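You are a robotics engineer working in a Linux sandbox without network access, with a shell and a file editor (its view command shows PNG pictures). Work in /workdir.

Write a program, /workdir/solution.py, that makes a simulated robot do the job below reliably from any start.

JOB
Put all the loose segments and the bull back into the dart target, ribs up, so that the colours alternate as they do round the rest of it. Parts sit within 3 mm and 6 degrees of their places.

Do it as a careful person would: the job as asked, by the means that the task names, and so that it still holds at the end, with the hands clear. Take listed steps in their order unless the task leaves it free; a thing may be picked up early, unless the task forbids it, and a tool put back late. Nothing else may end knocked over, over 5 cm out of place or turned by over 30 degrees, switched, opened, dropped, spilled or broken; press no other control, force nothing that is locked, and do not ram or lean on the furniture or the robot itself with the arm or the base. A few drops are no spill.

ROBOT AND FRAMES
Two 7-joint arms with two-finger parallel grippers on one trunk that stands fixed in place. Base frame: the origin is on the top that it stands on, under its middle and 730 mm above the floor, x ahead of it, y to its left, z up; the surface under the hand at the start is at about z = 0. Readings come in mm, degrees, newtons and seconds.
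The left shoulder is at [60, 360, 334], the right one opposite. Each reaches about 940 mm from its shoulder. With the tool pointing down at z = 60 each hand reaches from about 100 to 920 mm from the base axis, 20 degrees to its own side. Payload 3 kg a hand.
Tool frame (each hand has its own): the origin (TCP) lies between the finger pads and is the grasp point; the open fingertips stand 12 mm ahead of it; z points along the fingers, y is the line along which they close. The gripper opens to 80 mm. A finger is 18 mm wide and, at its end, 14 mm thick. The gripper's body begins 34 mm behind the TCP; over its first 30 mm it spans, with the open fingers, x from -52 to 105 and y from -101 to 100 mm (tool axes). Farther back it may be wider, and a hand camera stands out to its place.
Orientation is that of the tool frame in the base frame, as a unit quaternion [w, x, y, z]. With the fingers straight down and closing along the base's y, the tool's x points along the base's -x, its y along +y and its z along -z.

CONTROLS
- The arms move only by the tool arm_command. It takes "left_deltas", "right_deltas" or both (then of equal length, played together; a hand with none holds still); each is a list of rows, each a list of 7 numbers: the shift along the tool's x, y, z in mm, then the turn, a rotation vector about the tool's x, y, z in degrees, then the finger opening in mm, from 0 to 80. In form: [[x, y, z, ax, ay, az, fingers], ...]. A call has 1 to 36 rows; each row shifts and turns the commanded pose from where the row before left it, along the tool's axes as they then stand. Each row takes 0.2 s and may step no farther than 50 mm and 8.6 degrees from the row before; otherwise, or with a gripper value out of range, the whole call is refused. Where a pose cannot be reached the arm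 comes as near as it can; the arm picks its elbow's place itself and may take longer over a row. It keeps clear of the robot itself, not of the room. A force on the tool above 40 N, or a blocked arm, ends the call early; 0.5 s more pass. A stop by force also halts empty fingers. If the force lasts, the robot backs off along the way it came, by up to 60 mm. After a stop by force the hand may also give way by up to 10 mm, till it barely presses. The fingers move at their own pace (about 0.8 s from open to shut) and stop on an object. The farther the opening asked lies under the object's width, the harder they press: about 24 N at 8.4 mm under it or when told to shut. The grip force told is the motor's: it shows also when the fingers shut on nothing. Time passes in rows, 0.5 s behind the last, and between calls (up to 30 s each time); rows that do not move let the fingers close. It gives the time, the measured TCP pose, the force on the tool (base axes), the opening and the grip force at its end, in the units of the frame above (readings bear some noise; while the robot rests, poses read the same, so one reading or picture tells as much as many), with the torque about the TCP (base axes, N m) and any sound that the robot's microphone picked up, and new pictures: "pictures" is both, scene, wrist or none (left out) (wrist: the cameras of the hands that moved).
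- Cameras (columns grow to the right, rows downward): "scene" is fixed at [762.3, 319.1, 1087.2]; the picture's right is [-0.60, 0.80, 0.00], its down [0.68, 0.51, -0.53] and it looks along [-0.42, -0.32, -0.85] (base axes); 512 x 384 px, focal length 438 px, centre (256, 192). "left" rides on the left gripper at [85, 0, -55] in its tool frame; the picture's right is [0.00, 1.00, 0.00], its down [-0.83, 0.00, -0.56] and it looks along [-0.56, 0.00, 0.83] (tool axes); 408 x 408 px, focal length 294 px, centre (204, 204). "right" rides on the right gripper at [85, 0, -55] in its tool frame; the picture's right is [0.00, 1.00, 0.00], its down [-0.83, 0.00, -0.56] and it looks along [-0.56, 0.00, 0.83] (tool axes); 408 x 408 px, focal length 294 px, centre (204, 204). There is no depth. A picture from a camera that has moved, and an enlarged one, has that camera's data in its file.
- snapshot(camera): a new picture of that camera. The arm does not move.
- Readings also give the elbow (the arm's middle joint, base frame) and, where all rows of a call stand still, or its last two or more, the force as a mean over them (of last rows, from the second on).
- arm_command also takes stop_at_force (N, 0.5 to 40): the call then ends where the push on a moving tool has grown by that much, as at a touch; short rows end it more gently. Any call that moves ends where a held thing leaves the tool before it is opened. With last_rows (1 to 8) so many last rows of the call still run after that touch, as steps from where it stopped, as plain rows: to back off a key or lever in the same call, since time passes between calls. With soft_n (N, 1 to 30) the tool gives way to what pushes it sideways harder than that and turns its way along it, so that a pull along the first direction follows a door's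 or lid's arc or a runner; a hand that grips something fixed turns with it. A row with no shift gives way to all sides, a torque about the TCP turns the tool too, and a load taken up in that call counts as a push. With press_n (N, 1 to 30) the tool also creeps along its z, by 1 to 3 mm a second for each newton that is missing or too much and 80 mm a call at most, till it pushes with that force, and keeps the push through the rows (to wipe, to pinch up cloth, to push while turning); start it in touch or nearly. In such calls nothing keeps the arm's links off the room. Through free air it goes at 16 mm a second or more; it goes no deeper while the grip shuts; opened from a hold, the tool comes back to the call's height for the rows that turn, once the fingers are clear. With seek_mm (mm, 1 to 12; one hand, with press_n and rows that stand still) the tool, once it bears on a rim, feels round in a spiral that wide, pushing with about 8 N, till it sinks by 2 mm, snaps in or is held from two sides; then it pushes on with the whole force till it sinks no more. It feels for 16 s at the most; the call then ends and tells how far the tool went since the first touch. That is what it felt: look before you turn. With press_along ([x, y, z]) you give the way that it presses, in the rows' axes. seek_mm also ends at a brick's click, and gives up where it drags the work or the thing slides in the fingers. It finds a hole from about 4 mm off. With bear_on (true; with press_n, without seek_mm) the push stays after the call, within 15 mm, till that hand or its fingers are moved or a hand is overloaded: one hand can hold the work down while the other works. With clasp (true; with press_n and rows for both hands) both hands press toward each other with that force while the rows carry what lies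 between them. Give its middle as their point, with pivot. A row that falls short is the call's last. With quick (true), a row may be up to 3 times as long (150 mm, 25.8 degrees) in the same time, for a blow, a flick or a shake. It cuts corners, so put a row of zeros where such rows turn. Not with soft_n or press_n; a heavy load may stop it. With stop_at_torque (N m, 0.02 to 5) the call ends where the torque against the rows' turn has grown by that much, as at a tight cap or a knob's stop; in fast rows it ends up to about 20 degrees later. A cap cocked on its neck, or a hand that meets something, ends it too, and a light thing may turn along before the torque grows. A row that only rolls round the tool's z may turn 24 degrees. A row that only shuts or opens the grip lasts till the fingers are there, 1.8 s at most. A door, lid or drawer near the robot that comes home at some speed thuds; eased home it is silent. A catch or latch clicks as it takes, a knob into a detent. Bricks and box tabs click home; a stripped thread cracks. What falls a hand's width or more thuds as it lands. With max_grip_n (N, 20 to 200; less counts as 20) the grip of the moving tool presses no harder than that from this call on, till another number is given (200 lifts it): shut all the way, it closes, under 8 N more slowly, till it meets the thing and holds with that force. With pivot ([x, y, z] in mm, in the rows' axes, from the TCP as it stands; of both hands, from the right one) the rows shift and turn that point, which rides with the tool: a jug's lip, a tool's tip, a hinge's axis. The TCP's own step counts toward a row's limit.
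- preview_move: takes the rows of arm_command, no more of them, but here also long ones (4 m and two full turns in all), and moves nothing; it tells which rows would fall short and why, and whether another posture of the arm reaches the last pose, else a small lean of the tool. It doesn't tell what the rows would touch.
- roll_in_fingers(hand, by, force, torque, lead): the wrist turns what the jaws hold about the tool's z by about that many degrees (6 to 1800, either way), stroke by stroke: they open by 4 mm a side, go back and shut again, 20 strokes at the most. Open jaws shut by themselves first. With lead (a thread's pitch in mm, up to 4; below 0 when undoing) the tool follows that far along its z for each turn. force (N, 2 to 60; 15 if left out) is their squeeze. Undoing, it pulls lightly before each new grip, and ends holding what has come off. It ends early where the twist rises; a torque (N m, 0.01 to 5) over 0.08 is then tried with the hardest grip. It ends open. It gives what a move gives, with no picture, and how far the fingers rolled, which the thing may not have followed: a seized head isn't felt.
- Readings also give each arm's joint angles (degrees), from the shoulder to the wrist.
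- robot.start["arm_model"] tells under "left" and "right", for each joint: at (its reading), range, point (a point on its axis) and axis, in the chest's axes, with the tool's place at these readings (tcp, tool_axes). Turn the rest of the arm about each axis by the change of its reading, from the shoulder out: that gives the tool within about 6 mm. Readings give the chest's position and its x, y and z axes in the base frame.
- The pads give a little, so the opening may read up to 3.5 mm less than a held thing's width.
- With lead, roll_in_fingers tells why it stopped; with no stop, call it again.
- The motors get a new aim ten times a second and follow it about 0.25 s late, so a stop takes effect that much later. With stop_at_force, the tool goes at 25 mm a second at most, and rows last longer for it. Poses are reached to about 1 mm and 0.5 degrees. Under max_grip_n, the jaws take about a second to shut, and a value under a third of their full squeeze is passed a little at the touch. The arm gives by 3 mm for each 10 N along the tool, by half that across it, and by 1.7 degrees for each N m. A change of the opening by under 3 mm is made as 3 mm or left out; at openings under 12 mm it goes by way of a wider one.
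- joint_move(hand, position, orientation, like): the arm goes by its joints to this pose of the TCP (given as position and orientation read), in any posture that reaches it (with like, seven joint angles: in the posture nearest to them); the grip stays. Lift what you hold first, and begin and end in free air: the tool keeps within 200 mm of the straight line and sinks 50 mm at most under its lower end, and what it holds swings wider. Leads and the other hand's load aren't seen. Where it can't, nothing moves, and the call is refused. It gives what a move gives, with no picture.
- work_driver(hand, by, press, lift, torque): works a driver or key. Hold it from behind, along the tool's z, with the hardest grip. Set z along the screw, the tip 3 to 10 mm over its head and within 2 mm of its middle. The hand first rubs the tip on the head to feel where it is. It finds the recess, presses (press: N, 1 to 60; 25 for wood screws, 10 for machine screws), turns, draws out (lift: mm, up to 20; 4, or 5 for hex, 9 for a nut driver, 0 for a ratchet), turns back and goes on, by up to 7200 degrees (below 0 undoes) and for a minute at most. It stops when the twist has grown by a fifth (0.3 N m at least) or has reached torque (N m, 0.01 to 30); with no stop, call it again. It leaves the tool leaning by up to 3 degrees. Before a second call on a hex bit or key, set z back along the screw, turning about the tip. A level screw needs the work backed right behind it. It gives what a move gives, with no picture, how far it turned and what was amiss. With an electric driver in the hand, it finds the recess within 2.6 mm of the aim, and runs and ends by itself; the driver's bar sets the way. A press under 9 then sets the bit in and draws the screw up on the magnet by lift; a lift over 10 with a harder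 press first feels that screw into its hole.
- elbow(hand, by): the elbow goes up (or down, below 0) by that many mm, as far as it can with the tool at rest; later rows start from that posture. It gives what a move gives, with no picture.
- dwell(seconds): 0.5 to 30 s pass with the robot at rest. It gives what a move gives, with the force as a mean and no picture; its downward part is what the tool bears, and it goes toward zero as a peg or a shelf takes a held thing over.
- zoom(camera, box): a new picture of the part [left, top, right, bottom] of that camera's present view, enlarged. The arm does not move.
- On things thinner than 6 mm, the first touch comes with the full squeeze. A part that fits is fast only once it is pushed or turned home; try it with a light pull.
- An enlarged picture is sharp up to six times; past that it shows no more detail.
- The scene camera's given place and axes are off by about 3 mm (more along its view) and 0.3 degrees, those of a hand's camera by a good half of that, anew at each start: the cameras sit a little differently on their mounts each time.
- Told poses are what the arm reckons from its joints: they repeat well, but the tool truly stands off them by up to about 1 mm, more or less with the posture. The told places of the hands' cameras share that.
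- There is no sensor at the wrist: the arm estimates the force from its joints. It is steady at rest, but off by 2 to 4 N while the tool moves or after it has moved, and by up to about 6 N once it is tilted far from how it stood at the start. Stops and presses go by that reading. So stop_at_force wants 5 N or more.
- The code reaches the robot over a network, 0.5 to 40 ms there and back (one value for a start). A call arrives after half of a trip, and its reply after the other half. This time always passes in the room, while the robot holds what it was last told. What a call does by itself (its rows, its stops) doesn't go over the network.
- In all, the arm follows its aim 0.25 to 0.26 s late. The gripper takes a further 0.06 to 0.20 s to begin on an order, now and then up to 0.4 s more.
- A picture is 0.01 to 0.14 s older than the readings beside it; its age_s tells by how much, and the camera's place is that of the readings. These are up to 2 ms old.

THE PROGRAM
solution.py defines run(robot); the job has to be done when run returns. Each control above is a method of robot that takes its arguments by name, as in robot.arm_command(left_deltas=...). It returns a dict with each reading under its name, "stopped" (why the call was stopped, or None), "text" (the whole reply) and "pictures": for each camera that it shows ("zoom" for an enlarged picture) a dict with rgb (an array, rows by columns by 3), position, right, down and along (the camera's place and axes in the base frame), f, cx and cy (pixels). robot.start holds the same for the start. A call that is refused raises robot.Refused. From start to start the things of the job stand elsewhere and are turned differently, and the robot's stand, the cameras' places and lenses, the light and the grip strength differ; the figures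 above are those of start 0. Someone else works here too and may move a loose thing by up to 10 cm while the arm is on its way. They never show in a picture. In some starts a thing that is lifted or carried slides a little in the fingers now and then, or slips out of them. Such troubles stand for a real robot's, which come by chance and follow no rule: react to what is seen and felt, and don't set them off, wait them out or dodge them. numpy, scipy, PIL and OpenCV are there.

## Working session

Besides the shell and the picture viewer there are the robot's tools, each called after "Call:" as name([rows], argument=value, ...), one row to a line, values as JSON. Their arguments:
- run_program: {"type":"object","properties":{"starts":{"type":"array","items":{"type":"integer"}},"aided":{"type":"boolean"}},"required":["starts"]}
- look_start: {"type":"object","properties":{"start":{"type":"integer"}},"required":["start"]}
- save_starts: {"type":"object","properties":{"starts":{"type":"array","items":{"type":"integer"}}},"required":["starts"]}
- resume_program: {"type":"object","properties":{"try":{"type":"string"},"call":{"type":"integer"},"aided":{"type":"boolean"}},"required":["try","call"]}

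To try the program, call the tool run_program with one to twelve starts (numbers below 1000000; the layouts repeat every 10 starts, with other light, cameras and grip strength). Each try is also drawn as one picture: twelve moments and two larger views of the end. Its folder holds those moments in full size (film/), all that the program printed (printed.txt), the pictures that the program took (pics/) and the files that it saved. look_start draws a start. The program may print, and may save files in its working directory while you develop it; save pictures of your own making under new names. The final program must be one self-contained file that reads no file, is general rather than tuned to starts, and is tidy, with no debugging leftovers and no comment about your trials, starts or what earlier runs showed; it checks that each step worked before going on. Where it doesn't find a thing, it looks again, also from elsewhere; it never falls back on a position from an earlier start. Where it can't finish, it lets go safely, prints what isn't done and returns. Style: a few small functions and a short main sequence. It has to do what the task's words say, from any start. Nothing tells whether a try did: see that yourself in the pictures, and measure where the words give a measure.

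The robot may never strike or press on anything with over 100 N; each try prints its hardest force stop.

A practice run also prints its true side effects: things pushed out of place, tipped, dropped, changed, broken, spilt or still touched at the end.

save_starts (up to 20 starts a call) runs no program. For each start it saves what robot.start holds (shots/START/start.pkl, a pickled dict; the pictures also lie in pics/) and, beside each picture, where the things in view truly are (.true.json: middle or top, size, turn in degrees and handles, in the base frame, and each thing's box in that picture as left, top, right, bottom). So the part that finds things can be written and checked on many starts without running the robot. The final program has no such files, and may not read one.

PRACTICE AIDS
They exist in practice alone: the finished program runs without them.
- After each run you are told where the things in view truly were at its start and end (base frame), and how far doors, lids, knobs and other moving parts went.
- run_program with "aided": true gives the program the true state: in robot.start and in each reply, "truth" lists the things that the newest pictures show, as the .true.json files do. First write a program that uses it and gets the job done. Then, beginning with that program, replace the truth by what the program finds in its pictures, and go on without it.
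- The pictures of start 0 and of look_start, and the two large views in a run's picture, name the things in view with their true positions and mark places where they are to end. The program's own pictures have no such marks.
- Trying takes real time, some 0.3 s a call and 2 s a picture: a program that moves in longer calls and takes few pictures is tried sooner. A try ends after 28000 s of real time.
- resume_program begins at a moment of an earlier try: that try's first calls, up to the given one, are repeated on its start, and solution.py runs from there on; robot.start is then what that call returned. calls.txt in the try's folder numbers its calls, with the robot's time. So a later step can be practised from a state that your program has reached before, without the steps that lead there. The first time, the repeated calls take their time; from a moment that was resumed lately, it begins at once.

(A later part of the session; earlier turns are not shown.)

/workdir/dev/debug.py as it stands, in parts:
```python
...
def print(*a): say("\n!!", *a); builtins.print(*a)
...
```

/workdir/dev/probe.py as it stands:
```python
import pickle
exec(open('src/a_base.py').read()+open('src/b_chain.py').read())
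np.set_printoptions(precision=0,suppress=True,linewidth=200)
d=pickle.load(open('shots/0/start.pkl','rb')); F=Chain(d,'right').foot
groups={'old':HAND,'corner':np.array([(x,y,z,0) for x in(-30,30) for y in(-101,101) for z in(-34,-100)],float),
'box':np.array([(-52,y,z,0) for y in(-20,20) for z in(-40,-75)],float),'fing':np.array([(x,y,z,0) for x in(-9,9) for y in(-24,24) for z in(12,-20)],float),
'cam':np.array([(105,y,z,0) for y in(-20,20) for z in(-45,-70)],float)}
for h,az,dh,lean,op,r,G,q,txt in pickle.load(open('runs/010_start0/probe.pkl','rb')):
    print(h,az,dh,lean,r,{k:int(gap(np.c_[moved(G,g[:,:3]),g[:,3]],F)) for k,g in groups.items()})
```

```bash
cd /workdir && grep -H -B1 "passed its limit" runs/03*/dev.txt runs/04*/dev.txt | cut -c1-330; grep -B6 -A3 "passed its limit" runs/038_start108/calls_dev.txt | cut -c1-300; awk '{d=$2-p; p=$2; print $1,$2,d,$4}' runs/044_start205/calls.txt | sed -n '1,726p' | awk '{printf "%s:%s%.1f ", $1, substr($4,1,1), $3} END {print ""}' | fold -w 220
```

```text
runs/030_start56/dev.txt-[v36 t406 c260] green long ring segment at 332, 94 l y270 l0>0 w8/20 c0.7 -> [ 232.8 -104.3]  refit [0.8 0.6 0.6] .89 .09 .47 .09 T1.0 w7.2 | P [-0.3  0.1  0.4  0.4  0.6  0. ] | P [ 0.2 -1.   0.7  0.3 -0.2  0.5] | B [0.2 0.4 0.9] 0.8 T-0.0
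runs/030_start56/dev.txt:    STOP 430 call 274 stopped in row 1 (left hand): the force on the tool passed its limit at 40 N (the readings are from after the stop); the commanded pose is now the measured one [ 231.9 -103.8   36.6] 14.0
--
runs/031_start51/dev.txt-[v34 t325 c198] red long ring segment at 464, 201 l y0 l0>0 w20/32 c0.0 -> [ 164.5 -110.2]  refit [ 1.1 -1.7  0.1] .77 .13 .33 .14 T0.6 w19.2 | P [-0.1 -0.   0.1 -0.   0.4 -0. ] | P [ 0.3  0.   0.3 -0.   0.3 -0.2] | B [-1.1 -0.2  0.1] 0.79 T0.2
runs/031_start51/dev.txt:    STOP 372 call 221 stopped in row 6 (left hand): the force on the tool passed its limit at 40 N (the readings are from after the stop); the commanded pose is now the measured one [ 163.5 -111.8   46.2] 0.0
--
runs/031_start51/dev.txt-[v46 t498 c302] green short ring segment at 497, -574 r y90 l13>13 w8/20 c1.9 -> [247.8 -87.5]  refit [ 0.2 -1.2 -0.4] .85 .32 .50 .33 T-0.8 w7.3 | P [ 0.1 -0.1  0.3  0.3  0.1 -0.4] | P [-0.2  0.5  0.1 -0.   0.   0.2] | B [-0.6 -0.8  1. ] 0.72 T1.7
runs/031_start51/dev.txt:    STOP 532 call 324 stopped in row 5 (right hand): the force on the tool passed its limit at 40 N (the readings are from after the stop); the commanded pose is now the measured one [247.7 -87.5  48.1] 0.0
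--
runs/032_start67/dev.txt-[v58 t754 c467] yellow wide segment at 61, 220 r y360 l-30>-30 w52/64 c9.4 -> [445.   82.2] RELAY refit [ 2.4  1.2 -0.3] .85 .50 .39 .49 T-0.1 w51.5
runs/032_start67/dev.txt:    STOP 782 call 480 stopped (right hand): the force on the tool passed its limit at 54 N (the readings are from after the stop); the commanded pose is now the measured one [140.  235.4  65.3] 0.0
--
runs/035_start880457/dev.txt-[v58 t801 c482] yellow wide segment at 61, 220 r y360 l-30>-30 w52/64 c9.2 -> [441.6  82.2] RELAY refit [ 0.6  0.8 -0.2] .87 .52 .37 .51 T-0.3 w51.5
runs/035_start880457/dev.txt:    STOP 828 call 495 stopped (right hand): the force on the tool passed its limit at 42 N (the readings are from after the stop); the commanded pose is now the measured one [140.4 237.   65.7] 0.0
--
runs/038_start108/dev.txt-[v59 t736 c470] yellow wide segment at 98, 239 r y270 l-35>-34 w53/65 c10.3 -> [499.2 266.2] RELAY refit [-0.3 -0.1  0.2] .88 .37 .52 .44 T-0.4 w51.8 T2.7
runs/038_start108/dev.txt:    STOP 773 call 490 stopped in row 1 (right hand): the force on the tool passed its limit at 40 N (the readings are from after the stop); the commanded pose is now the measured one [494.7 259.5  15.3] 64.7
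484 764.2 r joint_move {} goal [ 254.3  268.9   65.6 -108.5  106.9   33.7] miss [-0.2  0.6 -0.2] 0.2 q [ 47.1  43.7  30.8 118.   32.5 -11.2 -60.1] F [-1.1, 2.8, -2.0] w 51.8 
485 765.5 r joint_move {} goal [336.  273.2  65.6 -97.  115.7  29.9] miss [-0.3 -0.3  0.3] 0.2 q [ 49.3  44.5  19.5 113.4  13.2  -9.4 -34.3] F [-0.9, 2.0, -2.5] w 51.8 
486 766.5 r joint_move {} goal [417.2 269.7  65.7 -85.5 123.   26.3] miss [ 0.3  0.2 -0.6] 0.1 q [ 50.3  47.2  11.7 105.8   7.2  -5.9 -21.3] F [-0.9, 0.7, -0.9] w 51.8 
487 767.5 r joint_move {} goal [495.4 260.3  65.7 -74.2 129.1  22.7] miss [ 0.4 -0.  -0.1] 0.4 q [ 50.2  50.8   5.7  97.4   3.7  -2.1 -11.3] F [-2.6, 1.3, -0.5] w 51.8 
488 771.7 r arm_command {'stop_at_force': 5} goal [495.4 260.3  14.7 -74.2 129.1  22.7] miss [0.2 0.5 2.4] 0.5 q [ 51.   57.6   5.   93.5   3.6  -5.3 -10.9] F [-1.3, 1.4, 0.9] w 51.8 stopped in row 17 (right hand): the force on the tool changed by as mu
489 772.4 r arm_command {'stop_at_force': 5} goal [495.4 260.3  14.7 -74.2 129.1  22.7] miss [0.1 0.3 2.7] 0.4 q [ 50.4  57.4   5.6  93.4   3.3  -4.3 -11.4] F [-1.1, 2.0, 3.5] w 51.8 
490 773.3 r arm_command {} goal [495.4 260.3  14.7 -74.2 129.1  22.7] miss [-0.7 -0.8  0.6] 0.7 q [ 50.3  57.5   5.6  93.5   3.2  -4.1 -11.4] F [-0.9, 0.8, 0.2] w 64.7 stopped in row 1 (right hand): the force on the tool passed its limit 
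491 774.2 r arm_command {} goal [494.7 259.5  63.3 -74.9 129.4  22.5] miss [ 0.3 -0.2 -1. ] 0.1 q [ 50.2  50.9   5.6  97.3   3.3  -1.3 -10.9] F [0.0, 2.3, -0.8] w 64.7 
492 775.1 r arm_command {} goal [494.7 259.5  63.3 -74.9 129.4  22.5] miss [ 0.1 -0.2  0.4] 0.1 q [ 50.2  50.8   5.6  97.4   3.3  -1.3 -10.9] F [0.1, 1.9, -0.7] w 79.8 
494 777.6 l arm_command {} goal [359.  580.  425.1 -34.3 176.5  -0.7] miss [-0.4  0.3 -0. ] 0.2 q [ 26.7 -54.1 -44.5 135.2 -34.2  89.3  19.2] F [1.1, 0.2, 0.0] w 80.1 
1:j1.9 2:j1.8 3:j1.7 4:j1.4 5:j1.4 6:s0.0 7:j2.0 8:j1.6 9:s0.0 10:j4.0 11:j1.6 12:j1.7 13:s0.0 14:j3.9 15:j1.3 16:s0.0 17:j3.0 18:j1.4 19:s0.0 20:j2.1 21:j1.4 22:s0.0 23:j2.8 24:j2.2 25:j1.6 26:j1.6 27:j1.5 28:s0.0 29:j2
.2 30:j1.2 31:s0.0 32:j2.4 33:j1.5 34:s0.0 35:j2.8 36:j1.2 37:s0.1 38:j3.2 39:j1.3 40:j1.2 41:s0.1 42:a1.2 43:a3.9 44:a1.3 45:a0.7 46:a1.0 47:s0.0 48:j1.8 49:j1.4 50:s0.0 51:a1.1 52:a6.7 53:a1.1 54:a17.2 55:a0.7 56:a0.8 
57:a0.7 58:a0.7 59:a1.0 60:a3.2 61:a1.3 62:a0.9 63:j32.4 64:j2.3 65:j1.5 66:j1.5 67:j2.1 68:j1.4 69:s0.1 70:a2.5 71:a3.9 72:a0.9 73:a0.7 74:a0.9 75:s0.1 76:j1.8 77:j1.6 78:s0.0 79:a1.0 80:a6.8 81:a0.7 82:a0.7 83:a1.0 84:
a0.7 85:a0.7 86:a0.9 87:a3.1 88:a1.2 89:a0.9 90:a13.2 91:j1.4 92:j1.3 93:s0.0 94:a1.8 95:a3.7 96:a1.2 97:a0.7 98:a0.9 99:s0.0 100:j2.6 101:j1.9 102:s0.0 103:a1.0 104:a6.6 105:a0.7 106:a1.4 107:a0.7 108:a0.7 109:a1.1 110:
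a3.2 111:a1.3 112:a0.9 113:a1.6 114:j1.7 115:j1.8 116:j2.1 117:j1.9 118:j1.7 119:s0.0 120:a1.8 121:a3.7 122:a0.9 123:a0.7 124:a0.9 125:s0.0 126:j2.0 127:j1.9 128:j2.3 129:j2.6 130:s0.0 131:a1.0 132:a7.0 133:a0.7 134:a0.7
 135:a1.4 136:a0.8 137:a0.7 138:a0.9 139:a3.1 140:a1.1 141:a0.9 142:a1.7 143:j1.7 144:j1.6 145:s0.0 146:a1.6 147:a3.9 148:a1.1 149:a0.8 150:a0.9 151:s0.0 152:j2.4 153:j1.5 154:j2.5 155:s0.0 156:a1.0 157:a6.8 158:a0.7 159
:a0.9 160:a0.7 161:a0.7 162:a1.1 163:a3.2 164:a1.2 165:a1.0 166:a2.5 167:j1.3 168:j1.5 169:j1.5 170:j2.0 171:j1.4 172:j2.0 173:s0.0 174:a2.0 175:a3.9 176:a1.2 177:a0.7 178:a0.9 179:s0.0 180:j2.2 181:s0.0 182:a1.0 183:a4.
7 184:a2.9 185:a1.1 186:a0.7 187:a1.4 188:a0.8 189:a0.7 190:a1.3 191:a3.2 192:a1.3 193:a0.9 194:a6.7 195:j1.4 196:j2.1 197:j1.5 198:j2.5 199:j1.6 200:j2.4 201:s0.0 202:a1.8 203:a3.7 204:a1.1 205:a0.7 206:a1.1 207:j5.2 20
8:a4.3 209:a1.3 210:a0.7 211:a0.9 212:a0.9 213:a1.3 214:s0.0 215:a3.4 216:j1.5 217:j1.8 218:j1.5 219:j3.1 220:j3.0 221:s0.0 222:a1.7 223:a3.9 224:a1.3 225:a0.8 226:a0.9 227:s0.0 228:j2.4 229:j2.1 230:j2.1 231:s0.0 232:a1
.0 233:a4.1 234:a1.0 235:a8.4 236:a0.7 237:a0.9 238:a0.7 239:a0.8 240:a0.9 241:a2.9 242:a1.3 243:a0.9 244:j7.2 245:j1.4 246:j1.6 247:j2.3 248:j1.7 249:j2.2 250:s0.0 251:a1.6 252:a3.9 253:a1.6 254:a0.7 255:a0.9 256:s0.0 2
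57:j3.1 258:j2.1 259:s0.0 260:a1.0 261:a4.1 262:a1.2 263:a4.0 264:a0.7 265:a0.9 266:a0.7 267:a0.7 268:a1.1 269:a2.8 270:a1.3 271:a0.9 272:a2.0 273:j3.0 274:j3.1 275:j2.5 276:j1.5 277:s0.1 278:a2.5 279:a3.9 280:a1.2 281:a
0.7 282:a0.9 283:s0.0 284:j1.7 285:j2.1 286:s0.0 287:a2.0 288:a4.3 289:a1.5 290:a4.1 291:a0.7 292:a1.4 293:a0.7 294:a0.7 295:a0.9 296:a3.2 297:a1.3 298:a1.0 299:a9.7 300:j2.3 301:j1.5 302:j2.2 303:j1.7 304:j1.6 305:s0.0 
306:a1.8 307:a3.7 308:a1.1 309:a0.7 310:a0.9 311:j1.5 312:j1.5 313:j1.5 314:j1.4 315:a4.3 316:a1.2 317:a0.7 318:a0.9 319:a0.9 320:a1.1 321:s0.0 322:a3.3 323:j2.2 324:j1.7 325:j1.5 326:j1.6 327:j1.8 328:j1.9 329:j1.8 330:
s0.0 331:a1.8 332:a4.0 333:a0.9 334:a0.7 335:a0.9 336:s0.0 337:j2.1 338:j1.8 339:s0.0 340:a0.9 341:a4.0 342:a2.6 343:a1.0 344:a7.1 345:a0.7 346:a1.4 347:a0.7 348:a0.8 349:a0.9 350:a3.1 351:a1.2 352:a1.0 353:j23.7 354:j1.
4 355:j1.6 356:j2.1 357:j1.4 358:j1.3 359:s0.0 360:a1.5 361:a3.9 362:a1.2 363:a0.7 364:a0.9 365:s0.0 366:j1.7 367:j1.4 368:j1.4 369:s0.0 370:a0.9 371:a3.6 372:a1.2 373:a3.9 374:a0.7 375:a0.9 376:a0.7 377:a0.7 378:a0.9 37
9:a3.0 380:a1.2 381:a1.1 382:a11.6 383:j2.3 384:j1.5 385:j1.6 386:s0.0 387:a1.7 388:a3.9 389:a1.6 390:a0.7 391:a1.7 392:j2.0 393:j1.4 394:j1.2 395:j2.0 396:j1.7 397:a4.0 398:a1.1 399:a1.5 400:a0.9 401:a1.1 402:a0.9 403:s
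0.0 404:a2.2 405:j2.3 406:j1.6 407:j2.3 408:j1.7 409:j1.7 410:j1.7 411:s0.0 412:a1.9 413:a3.9 414:a1.3 415:a0.7 416:a0.9 417:s0.0 418:j1.6 419:j1.5 420:s0.0 421:a1.0 422:a5.2 423:a2.5 424:a1.2 425:a0.7 426:a0.9 427:a0.7 
428:a0.7 429:a1.1 430:a3.2 431:a1.2 432:a0.9 433:j7.4 434:j2.1 435:j2.2 436:j2.6 437:j1.8 438:j2.6 439:s0.0 440:a1.9 441:a3.9 442:a1.4 443:a0.7 444:a0.9 445:j2.3 446:a4.4 447:a1.1 448:a1.5 449:a0.9 450:a0.9 451:a0.9 452:
s0.0 453:a2.4 454:j1.7 455:j1.8 456:j1.6 457:j1.7 458:j2.1 459:j1.3 460:j2.1 461:s0.0 462:a1.7 463:a4.0 464:a0.9 465:a0.7 466:a0.9 467:s0.0 468:j2.1 469:j1.6 470:s0.0 471:a1.0 472:a7.0 473:a0.9 474:a0.7 475:a0.9 476:a0.8
 477:a0.7 478:a0.9 479:a3.2 480:a1.3 481:a1.0 482:a10.5 483:j1.9 484:j1.5 485:j1.6 486:j1.3 487:j1.3 488:j1.5 489:j1.5 490:s0.0 491:a1.7 492:a3.7 493:a1.6 494:a0.7 495:a1.0 496:j2.3 497:j1.5 498:j1.5 499:j1.6 500:j1.4 50
1:j1.4 502:j1.4 503:a4.4 504:a1.1 505:a0.7 506:a0.9 507:a0.9 508:a1.0 509:s0.0 510:j2.0 511:j1.3 512:j2.0 513:s0.0 514:a1.8 515:a3.9 516:a0.9 517:a0.7 518:a0.9 519:s0.0 520:j2.6 521:j2.4 522:s0.0 523:a0.9 524:a6.8 525:a1
.3 526:a0.7 527:a1.3 528:a0.8 529:a0.7 530:a0.9 531:a2.9 532:a1.1 533:a1.0 534:j9.7 535:j1.3 536:j1.5 537:j1.5 538:j1.3 539:j1.4 540:s0.0 541:a1.8 542:a3.7 543:a0.9 544:a0.7 545:a0.9 546:j2.3 547:j2.3 548:j1.7 549:a4.1 5
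50:a1.1 551:a1.5 552:a0.9 553:a0.9 554:a1.3 555:s0.0 556:a3.2 557:j2.4 558:j1.9 559:j2.5 560:j1.3 561:j1.4 562:j1.3 563:s0.0 564:a1.6 565:a3.7 566:a1.0 567:a0.7 568:a0.9 569:s0.0 570:j2.9 571:j2.8 572:s0.0 573:a1.7 574:a
5.6 575:a2.1 576:a0.8 577:a0.9 578:a1.4 579:a0.7 580:a1.1 581:a2.7 582:a1.3 583:a0.9 584:a8.2 585:j1.7 586:j1.6 587:s0.0 588:a1.7 589:a3.9 590:a0.9 591:a0.7 592:a1.1 593:j1.1 594:j1.2 595:j1.1 596:j1.9 597:j1.2 598:a4.0 
599:a1.0 600:a1.5 601:a0.9 602:a1.1 603:a1.3 604:s0.0 605:j2.2 606:j1.4 607:s0.0 608:a1.8 609:a3.7 610:a1.2 611:a0.7 612:a0.9 613:s0.0 614:j2.3 615:j1.5 616:s0.0 617:a1.6 618:a6.5 619:a0.8 620:a0.9 621:a0.7 622:a0.7 623:
a0.9 624:a3.3 625:a1.2 626:a0.9 627:j15.9 628:j1.7 629:j1.7 630:j1.6 631:j1.5 632:s0.0 633:a1.7 634:a3.7 635:a0.9 636:a0.7 637:a1.0 638:j1.6 639:j2.4 640:j2.4 641:a4.4 642:a1.2 643:a0.7 644:a0.9 645:a0.9 646:a1.3 647:s0.
0 648:a2.2 649:j2.3 650:j1.5 651:j2.3 652:j1.5 653:j1.4 654:j1.3 655:j1.4 656:s0.0 657:a1.6 658:a4.0 659:a1.1 660:a0.7 661:a0.9 662:s0.0 663:j1.8 664:j2.1 665:s0.0 666:a1.7 667:a6.2 668:a1.5 669:a0.7 670:a0.9 671:a0.7 67
2:a0.7 673:a0.9 674:a3.1 675:a1.4 676:a1.0 677:a19.7 678:j1.2 679:j1.3 680:s0.0 681:a1.7 682:a3.7 683:a0.9 684:a0.7 685:a0.9 686:j2.0 687:j1.3 688:a4.1 689:a1.0 690:a1.4 691:a0.9 692:a1.0 693:a1.1 694:s0.0 695:j1.6 696:j
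1.4 697:j1.8 698:s0.1 699:a1.9 700:a3.7 701:a0.9 702:a0.7 703:a0.9 704:s0.0 705:j2.5 706:j2.2 707:s0.0 708:a1.0 709:a6.8 710:a1.1 711:a0.7 712:a0.9 713:a0.7 714:a0.7 715:a1.1 716:a3.0 717:a1.2 718:a0.9 719:j1.5 720:j2.2 
721:j1.3 722:j2.2 723:j1.6 724:s0.0 725:j2.3 726:j1.6 
```

```bash
cd /workdir && cmp solution.py dev/final_v11.py && cat > solution.py <<'EOF'
def run(robot):
    print(robot.start.get("stopped"))
    print(robot.start.get("text", "")[:700])
EOF
```

```text
(no output)
```

Call:
resume_program(try="044_start205", call=391)

```text
start 205: the program ran to its end; ended at 726 s after 0 calls; force stops 1, the hardest at 40 N; side effects: dart outer17 is still touched; picture: runs/045_start205/film.png
truly, at the start (base frame, mm): narrow segment middle [267.0, 609.0, 13.0], turned -85.0 degrees; short ring segment middle [462.0, -187.0, 13.0], turned 22.0 degrees; wide segment middle [162.0, 512.0, 13.0], turned 148.0 degrees; long ring segment middle [185.0, 388.0, 13.0], turned -5.0 degrees; narrow segment middle [340.0, -216.0, 13.0], turned -110.0 degrees; short ring segment middle [120.0, 10.0, 13.0], turned -67.0 degrees; wide segment middle [480.0, -79.0, 13.0], turned -26.0 degrees; long ring segment middle [210.0, -166.0, 13.0], turned 1.0 degrees; narrow segment middle [466.0, 478.0, 13.0], turned 178.0 degrees; short ring segment middle [282.0, 475.0, 13.0], turned -83.0 degrees; wide segment middle [180.0, -297.0, 13.0], turned -83.0 degrees; long ring segment middle [297.0, -92.0, 13.0], turned 18.0 degrees; narrow segment middle [107.0, 627.0, 13.0], turned -55.0 degrees; short ring segment middle [256.0, 404.0, 13.0], turned 105.0 degrees; wide segment middle [-22.0, -215.0, 13.0], turned -58.0 degrees; long ring segment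 middle [413.0, 541.0, 13.0], turned 98.0 degrees
truly, at the end (base frame, mm): narrow segment middle [267.0, 609.0, 13.0], turned -85.0 degrees; short ring segment middle [248.0, 212.0, 21.0], turned 64.0 degrees; wide segment middle [162.0, 513.0, 61.0], turned 149.0 degrees; long ring segment middle [185.0, 388.0, 13.0], turned -5.0 degrees; narrow segment middle [292.0, 130.0, 21.0], turned 117.0 degrees; short ring segment middle [120.0, 10.0, 13.0], turned -67.0 degrees; wide segment middle [202.0, 184.0, 21.0], turned 81.0 degrees; long ring segment middle [165.0, 189.0, 21.0], turned 81.0 degrees; narrow segment middle [286.0, 150.0, 21.0], turned 99.0 degrees; short ring segment middle [237.0, 142.0, 21.0], turned 99.0 degrees; wide segment middle [180.0, -297.0, 13.0], turned -83.0 degrees; long ring segment middle [164.0, 130.0, 21.0], turned 98.0 degrees; narrow segment middle [286.0, 170.0, 21.0], turned 81.0 degrees; short ring segment middle [256.0, 404.0, 13.0], turned 105.0 degrees; wide segment middle [-22.0, -215.0, 13.0], turned -58.0 degrees; long ring segment middle [183.0, 75.0, 21.0], turned 117.0 degrees
None
time: 725.7
left_position: [162.6, 512.6, 64.6]
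left_orientation: [-0.284, -0.458, 0.827, -0.16]
left_force: [-1.9, -0.6, 0.8]
left_moment: [0.15, -0.16, 0.23]
left_grip_width: 47.6
left_finger_force: 30.0
left_joint angles: [-38.7, 2.5, -17.5, 167.8, 2.5, 47.9, -0.9]
left_elbow: [117.2, 437.0, 645.9]
right_position: [358.9, -580.2, 425.2]
right_orientation: [0.002, 0.19, 0.982, 0.004]
right_force: [1.4, -4.8, -1.0]
right_moment: [0.36, 0.2, 0.02]
right_grip_width: 0.0
right_finger_force: 23.1
right_joint angles: [25.0, -52.7, -43.7, 135.3, -32.9, 88.3, 17.8]
right_elbow: [-111.0, -502.9, 572.9]
left joints allow a turn about the tool's z of: [200.0, -120.0]
chest position: [-0.1, -0.1, 333.
```

```bash
cd /workdir && cp solution.py dev/probe.py && cp dev/final_v11.py solution.py && md5sum solution.py
```

```text
2e38a00cb9134f17ec120f4cfe9540f4  solution.py
```

```bash
cd /workdir && cat > solution.py <<'EOF'
def run(robot):
    s = robot.start
    print(s.get("stopped"), s["left_position"], s["left_grip_width"], s["right_position"], s["right_grip_width"])
EOF
```

```text
(no output)
```

Call:
resume_program(try="044_start205", call=190)

```text
start 205: the program ran to its end; ended at 344 s after 0 calls; force stops 1, the hardest at 40 N; side effects: none; picture: runs/046_start205/film.png
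truly, at the start (base frame, mm): narrow segment middle [267.0, 609.0, 13.0], turned -85.0 degrees; short ring segment middle [462.0, -187.0, 13.0], turned 22.0 degrees; wide segment middle [162.0, 512.0, 13.0], turned 148.0 degrees; long ring segment middle [185.0, 388.0, 13.0], turned -5.0 degrees; narrow segment middle [340.0, -216.0, 13.0], turned -110.0 degrees; short ring segment middle [120.0, 10.0, 13.0], turned -67.0 degrees; wide segment middle [480.0, -79.0, 13.0], turned -26.0 degrees; long ring segment middle [210.0, -166.0, 13.0], turned 1.0 degrees; narrow segment middle [466.0, 478.0, 13.0], turned 178.0 degrees; short ring segment middle [282.0, 475.0, 13.0], turned -83.0 degrees; wide segment middle [180.0, -297.0, 13.0], turned -83.0 degrees; long ring segment middle [297.0, -92.0, 13.0], turned 18.0 degrees; narrow segment middle [107.0, 627.0, 13.0], turned -55.0 degrees; short ring segment middle [256.0, 404.0, 13.0], turned 105.0 degrees; wide segment middle [-22.0, -215.0, 13.0], turned -58.0 degrees; long ring segment middle [413.0, 541.0, 13.0], turned 98.0 degrees
truly, at the end (base frame, mm): narrow segment middle [267.0, 609.0, 13.0], turned -85.0 degrees; short ring segment middle [462.0, -187.0, 13.0], turned 22.0 degrees; wide segment middle [162.0, 512.0, 13.0], turned 148.0 degrees; long ring segment middle [185.0, 388.0, 13.0], turned -5.0 degrees; narrow segment middle [292.0, 130.0, 21.0], turned 117.0 degrees; short ring segment middle [120.0, 10.0, 13.0], turned -67.0 degrees; wide segment middle [202.0, 184.0, 21.0], turned 81.0 degrees; long ring segment middle [210.0, -166.0, 13.0], turned 1.0 degrees; narrow segment middle [286.0, 150.0, 21.0], turned 99.0 degrees; short ring segment middle [282.0, 475.0, 13.0], turned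 -83.0 degrees; wide segment middle [180.0, -297.0, 13.0], turned -83.0 degrees; long ring segment middle [164.0, 130.0, 21.0], turned 98.0 degrees; narrow segment middle [286.0, 170.0, 21.0], turned 81.0 degrees; short ring segment middle [256.0, 404.0, 13.0], turned 105.0 degrees; wide segment middle [-22.0, -215.0, 13.0], turned -58.0 degrees; long ring segment middle [183.0, 75.0, 21.0], turned 117.0 degrees
None [359.1, 580.0, 425.0] 0.0 [164.7, 131.6, 55.5] 0.0
```

```bash
cd /workdir && cp solution.py dev/probe.py && cp dev/final_v11.py solution.py && md5sum solution.py
```

```text
2e38a00cb9134f17ec120f4cfe9540f4  solution.py
```

```bash
cd /workdir && cp dev/probe.py solution.py
```

```text
(no output)
```

Call:
resume_program(try="044_start205", call=54)

```text
start 205: the program ran to its end; ended at 96 s after 0 calls; force stops 0; side effects: dart outer3 is still touched; picture: runs/047_start205/film.png
truly, at the start (base frame, mm): narrow segment middle [267.0, 609.0, 13.0], turned -85.0 degrees; short ring segment middle [462.0, -187.0, 13.0], turned 22.0 degrees; wide segment middle [162.0, 512.0, 13.0], turned 148.0 degrees; long ring segment middle [185.0, 388.0, 13.0], turned -5.0 degrees; narrow segment middle [340.0, -216.0, 13.0], turned -110.0 degrees; short ring segment middle [120.0, 10.0, 13.0], turned -67.0 degrees; wide segment middle [480.0, -79.0, 13.0], turned -26.0 degrees; long ring segment middle [210.0, -166.0, 13.0], turned 1.0 degrees; narrow segment middle [466.0, 478.0, 13.0], turned 178.0 degrees; short ring segment middle [282.0, 475.0, 13.0], turned -83.0 degrees; wide segment middle [180.0, -297.0, 13.0], turned -83.0 degrees; long ring segment middle [297.0, -92.0, 13.0], turned 18.0 degrees; narrow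 segment middle [107.0, 627.0, 13.0], turned -55.0 degrees; short ring segment middle [256.0, 404.0, 13.0], turned 105.0 degrees; wide segment middle [-22.0, -215.0, 13.0], turned -58.0 degrees; long ring segment middle [413.0, 541.0, 13.0], turned 98.0 degrees
truly, at the end (base frame, mm): narrow segment middle [267.0, 609.0, 13.0], turned -85.0 degrees; short ring segment middle [462.0, -187.0, 13.0], turned 22.0 degrees; wide segment middle [162.0, 512.0, 13.0], turned 148.0 degrees; long ring segment middle [185.0, 388.0, 13.0], turned -5.0 degrees; narrow segment middle [340.0, -216.0, 13.0], turned -110.0 degrees; short ring segment middle [120.0, 10.0, 13.0], turned -67.0 degrees; wide segment middle [201.0, 183.0, 21.0], turned 81.0 degrees; long ring segment middle [210.0, -166.0, 13.0], turned 1.0 degrees; narrow segment middle [466.0, 478.0, 13.0], turned 178.0 degrees; short ring segment middle [282.0, 475.0, 13.0], turned -83.0 degrees; wide segment middle [180.0, -297.0, 13.0], turned -83.0 degrees; long ring segment middle [297.0, -92.0, 13.0], turned 18.0 degrees; narrow segment middle [107.0, 627.0, 13.0], turned -55.0 degrees; short ring segment middle [256.0, 404.0, 13.0], turned 105.0 degrees; wide segment middle [-22.0, -215.0, 13.0], turned -58.0 degrees; long ring segment middle [413.0, 541.0, 13.0], turned 98.0 degrees
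None [358.7, 580.3, 425.6] 80.0 [201.5, 182.8, 37.0] 7.2
```

```bash
cd /workdir && cp dev/final_v11.py solution.py && md5sum solution.py
```

```text
2e38a00cb9134f17ec120f4cfe9540f4  solution.py
```

```bash
cd /workdir && cp dev/probe.py solution.py
```

```text
(no output)
```

Call:
resume_program(try="044_start205", call=134)

```text
start 205: the program ran to its end; ended at 261 s after 0 calls; force stops 1, the hardest at 40 N; side effects: dart inner7 is still touched; picture: runs/048_start205/film.png
truly, at the start (base frame, mm): narrow segment middle [267.0, 609.0, 13.0], turned -85.0 degrees; short ring segment middle [462.0, -187.0, 13.0], turned 22.0 degrees; wide segment middle [162.0, 512.0, 13.0], turned 148.0 degrees; long ring segment middle [185.0, 388.0, 13.0], turned -5.0 degrees; narrow segment middle [340.0, -216.0, 13.0], turned -110.0 degrees; short ring segment middle [120.0, 10.0, 13.0], turned -67.0 degrees; wide segment middle [480.0, -79.0, 13.0], turned -26.0 degrees; long ring segment middle [210.0, -166.0, 13.0], turned 1.0 degrees; narrow segment middle [466.0, 478.0, 13.0], turned 178.0 degrees; short ring segment middle [282.0, 475.0, 13.0], turned -83.0 degrees; wide segment middle [180.0, -297.0, 13.0], turned -83.0 degrees; long ring segment middle [297.0, -92.0, 13.0], turned 18.0 degrees; narrow segment middle [107.0, 627.0, 13.0], turned -55.0 degrees; short ring segment middle [256.0, 404.0, 13.0], turned 105.0 degrees; wide segment middle [-22.0, -215.0, 13.0], turned -58.0 degrees; long ring segment middle [413.0, 541.0, 13.0], turned 98.0 degrees
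truly, at the end (base frame, mm): narrow segment middle [267.0, 609.0, 13.0], turned -85.0 degrees; short ring segment middle [462.0, -187.0, 13.0], turned 22.0 degrees; wide segment middle [162.0, 512.0, 13.0], turned 148.0 degrees; long ring segment middle [185.0, 388.0, 13.0], turned -5.0 degrees; narrow segment middle [292.0, 130.0, 21.0], turned 117.0 degrees; short ring segment middle [120.0, 10.0, 13.0], turned -67.0 degrees; wide segment middle [202.0, 184.0, 21.0], turned 81.0 degrees; long ring segment middle [210.0, -166.0, 13.0], turned 1.0 degrees; narrow segment middle [286.0, 150.0, 21.0], turned 99.0 degrees; short ring segment middle [282.0, 475.0, 13.0], turned -83.0 degrees; wide segment middle [180.0, -297.0, 13.0], turned -83.0 degrees; long ring segment middle [297.0, -92.0, 13.0], turned 18.0 degrees; short ring segment middle [256.0, 404.0, 13.0], turned 105.0 degrees; wide segment middle [-22.0, -215.0, 13.0], turned -58.0 degrees; long ring segment middle [413.0, 541.0, 13.0], turned 98.0 degrees; bull ring middle [255.0, -254.0, 13.0], turned 105.0 degrees
None [273.7, 171.7, 41.4] 23.1 [359.0, -579.0, 424.8] 0.0
```

```bash
cd /workdir && cp dev/final_v11.py solution.py && md5sum solution.py
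```

```text
2e38a00cb9134f17ec120f4cfe9540f4  solution.py
```

```bash
cd /workdir && cp dev/probe.py solution.py
```

```text
(no output)
```

Call:
resume_program(try="044_start205", call=83)

```text
start 205: the program ran to its end; ended at 170 s after 0 calls; force stops 1, the hardest at 40 N; side effects: none; picture: runs/049_start205/film.png
truly, at the start (base frame, mm): narrow segment middle [267.0, 609.0, 13.0], turned -85.0 degrees; short ring segment middle [462.0, -187.0, 13.0], turned 22.0 degrees; wide segment middle [162.0, 512.0, 13.0], turned 148.0 degrees; long ring segment middle [185.0, 388.0, 13.0], turned -5.0 degrees; narrow segment middle [340.0, -216.0, 13.0], turned -110.0 degrees; short ring segment middle [120.0, 10.0, 13.0], turned -67.0 degrees; wide segment middle [480.0, -79.0, 13.0], turned -26.0 degrees; long ring segment middle [210.0, -166.0, 13.0], turned 1.0 degrees; narrow segment middle [466.0, 478.0, 13.0], turned 178.0 degrees; short ring segment middle [282.0, 475.0, 13.0], turned -83.0 degrees; wide segment middle [180.0, -297.0, 13.0], turned -83.0 degrees; long ring segment middle [297.0, -92.0, 13.0], turned 18.0 degrees; narrow segment middle [107.0, 627.0, 13.0], turned -55.0 degrees; short ring segment middle [256.0, 404.0, 13.0], turned 105.0 degrees; wide segment middle [-22.0, -215.0, 13.0], turned -58.0 degrees; long ring segment middle [413.0, 541.0, 13.0], turned 98.0 degrees
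truly, at the end (base frame, mm): narrow segment middle [267.0, 609.0, 13.0], turned -85.0 degrees; short ring segment middle [462.0, -187.0, 13.0], turned 22.0 degrees; wide segment middle [162.0, 512.0, 13.0], turned 148.0 degrees; long ring segment middle [185.0, 388.0, 13.0], turned -5.0 degrees; narrow segment middle [340.0, -216.0, 13.0], turned -110.0 degrees; short ring segment middle [120.0, 10.0, 13.0], turned -67.0 degrees; wide segment middle [202.0, 184.0, 21.0], turned 81.0 degrees; long ring segment middle [210.0, -166.0, 13.0], turned 1.0 degrees; narrow segment middle [286.0, 150.0, 21.0], turned 99.0 degrees; short ring segment middle [282.0, 475.0, 13.0], turned -83.0 degrees; wide segment middle [180.0, -297.0, 13.0], turned -83.0 degrees; long ring segment middle [297.0, -92.0, 13.0], turned 18.0 degrees; narrow segment middle [107.0, 627.0, 13.0], turned -55.0 degrees; short ring segment middle [256.0, 404.0, 13.0], turned 105.0 degrees; wide segment middle [-22.0, -215.0, 13.0], turned -58.0 degrees; long ring segment middle [413.0, 541.0, 13.0], turned 98.0 degrees
None [274.4, 147.6, 41.7] 30.1 [359.1, -579.0, 424.8] 0.0
```

```bash
cd /workdir && cp dev/final_v11.py solution.py && md5sum solution.py
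```

```text
2e38a00cb9134f17ec120f4cfe9540f4  solution.py
```

```bash
cd /workdir && cp dev/probe.py solution.py
```

```text
(no output)
```

Call:
resume_program(try="044_start205", call=56)

```text
start 205: the program ran to its end; ended at 98 s after 0 calls; force stops 1, the hardest at 40 N; side effects: none; picture: runs/050_start205/film.png
truly, at the start (base frame, mm): narrow segment middle [267.0, 609.0, 13.0], turned -85.0 degrees; short ring segment middle [462.0, -187.0, 13.0], turned 22.0 degrees; wide segment middle [162.0, 512.0, 13.0], turned 148.0 degrees; long ring segment middle [185.0, 388.0, 13.0], turned -5.0 degrees; narrow segment middle [340.0, -216.0, 13.0], turned -110.0 degrees; short ring segment middle [120.0, 10.0, 13.0], turned -67.0 degrees; wide segment middle [480.0, -79.0, 13.0], turned -26.0 degrees; long ring segment middle [210.0, -166.0, 13.0], turned 1.0 degrees; narrow segment middle [466.0, 478.0, 13.0], turned 178.0 degrees; short ring segment middle [282.0, 475.0, 13.0], turned -83.0 degrees; wide segment middle [180.0, -297.0, 13.0], turned -83.0 degrees; long ring segment middle [297.0, -92.0, 13.0], turned 18.0 degrees; narrow segment middle [107.0, 627.0, 13.0], turned -55.0 degrees; short ring segment middle [256.0, 404.0, 13.0], turned 105.0 degrees; wide segment middle [-22.0, -215.0, 13.0], turned -58.0 degrees; long ring segment middle [413.0, 541.0, 13.0], turned 98.0 degrees
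truly, at the end (base frame, mm): narrow segment middle [267.0, 609.0, 13.0], turned -85.0 degrees; short ring segment middle [462.0, -187.0, 13.0], turned 22.0 degrees; wide segment middle [162.0, 512.0, 13.0], turned 148.0 degrees; long ring segment middle [185.0, 388.0, 13.0], turned -5.0 degrees; narrow segment middle [340.0, -216.0, 13.0], turned -110.0 degrees; short ring segment middle [120.0, 10.0, 13.0], turned -67.0 degrees; wide segment middle [201.0, 183.0, 21.0], turned 81.0 degrees; long ring segment middle [210.0, -166.0, 13.0], turned 1.0 degrees; narrow segment middle [466.0, 478.0, 13.0], turned 178.0 degrees; short ring segment middle [282.0, 475.0, 13.0], turned -83.0 degrees; wide segment middle [180.0, -297.0, 13.0], turned -83.0 degrees; long ring segment middle [297.0, -92.0, 13.0], turned 18.0 degrees; narrow segment middle [107.0, 627.0, 13.0], turned -55.0 degrees; short ring segment middle [256.0, 404.0, 13.0], turned 105.0 degrees; wide segment middle [-22.0, -215.0, 13.0], turned -58.0 degrees; long ring segment middle [413.0, 541.0, 13.0], turned 98.0 degrees
stopped in row 1 (right hand): the force on the tool passed its limit at 40 N (the readings are from after the stop); the commanded pose is now the measured one [358.7, 580.3, 425.5] 80.0 [201.6, 182.3, 36.3] 14.2
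```

```bash
cd /workdir && cp dev/final_v11.py solution.py && md5sum solution.py
```

```text
2e38a00cb9134f17ec120f4cfe9540f4  solution.py
```

```bash
cd /workdir && cmp solution.py runs/044_start200/solution.py && echo "same file as in the last ten tries"; grep -n -E "open\(|pickle|truth|imread|imwrite|np\.load|dev only|TODO" solution.py; grep -n "print(" solution.py
```

```text
same file as in the last ten tries
1415:                print(f"{move.part}: {trouble}")
1435:        print(trouble)
1437:        print("not done:", cell)
```

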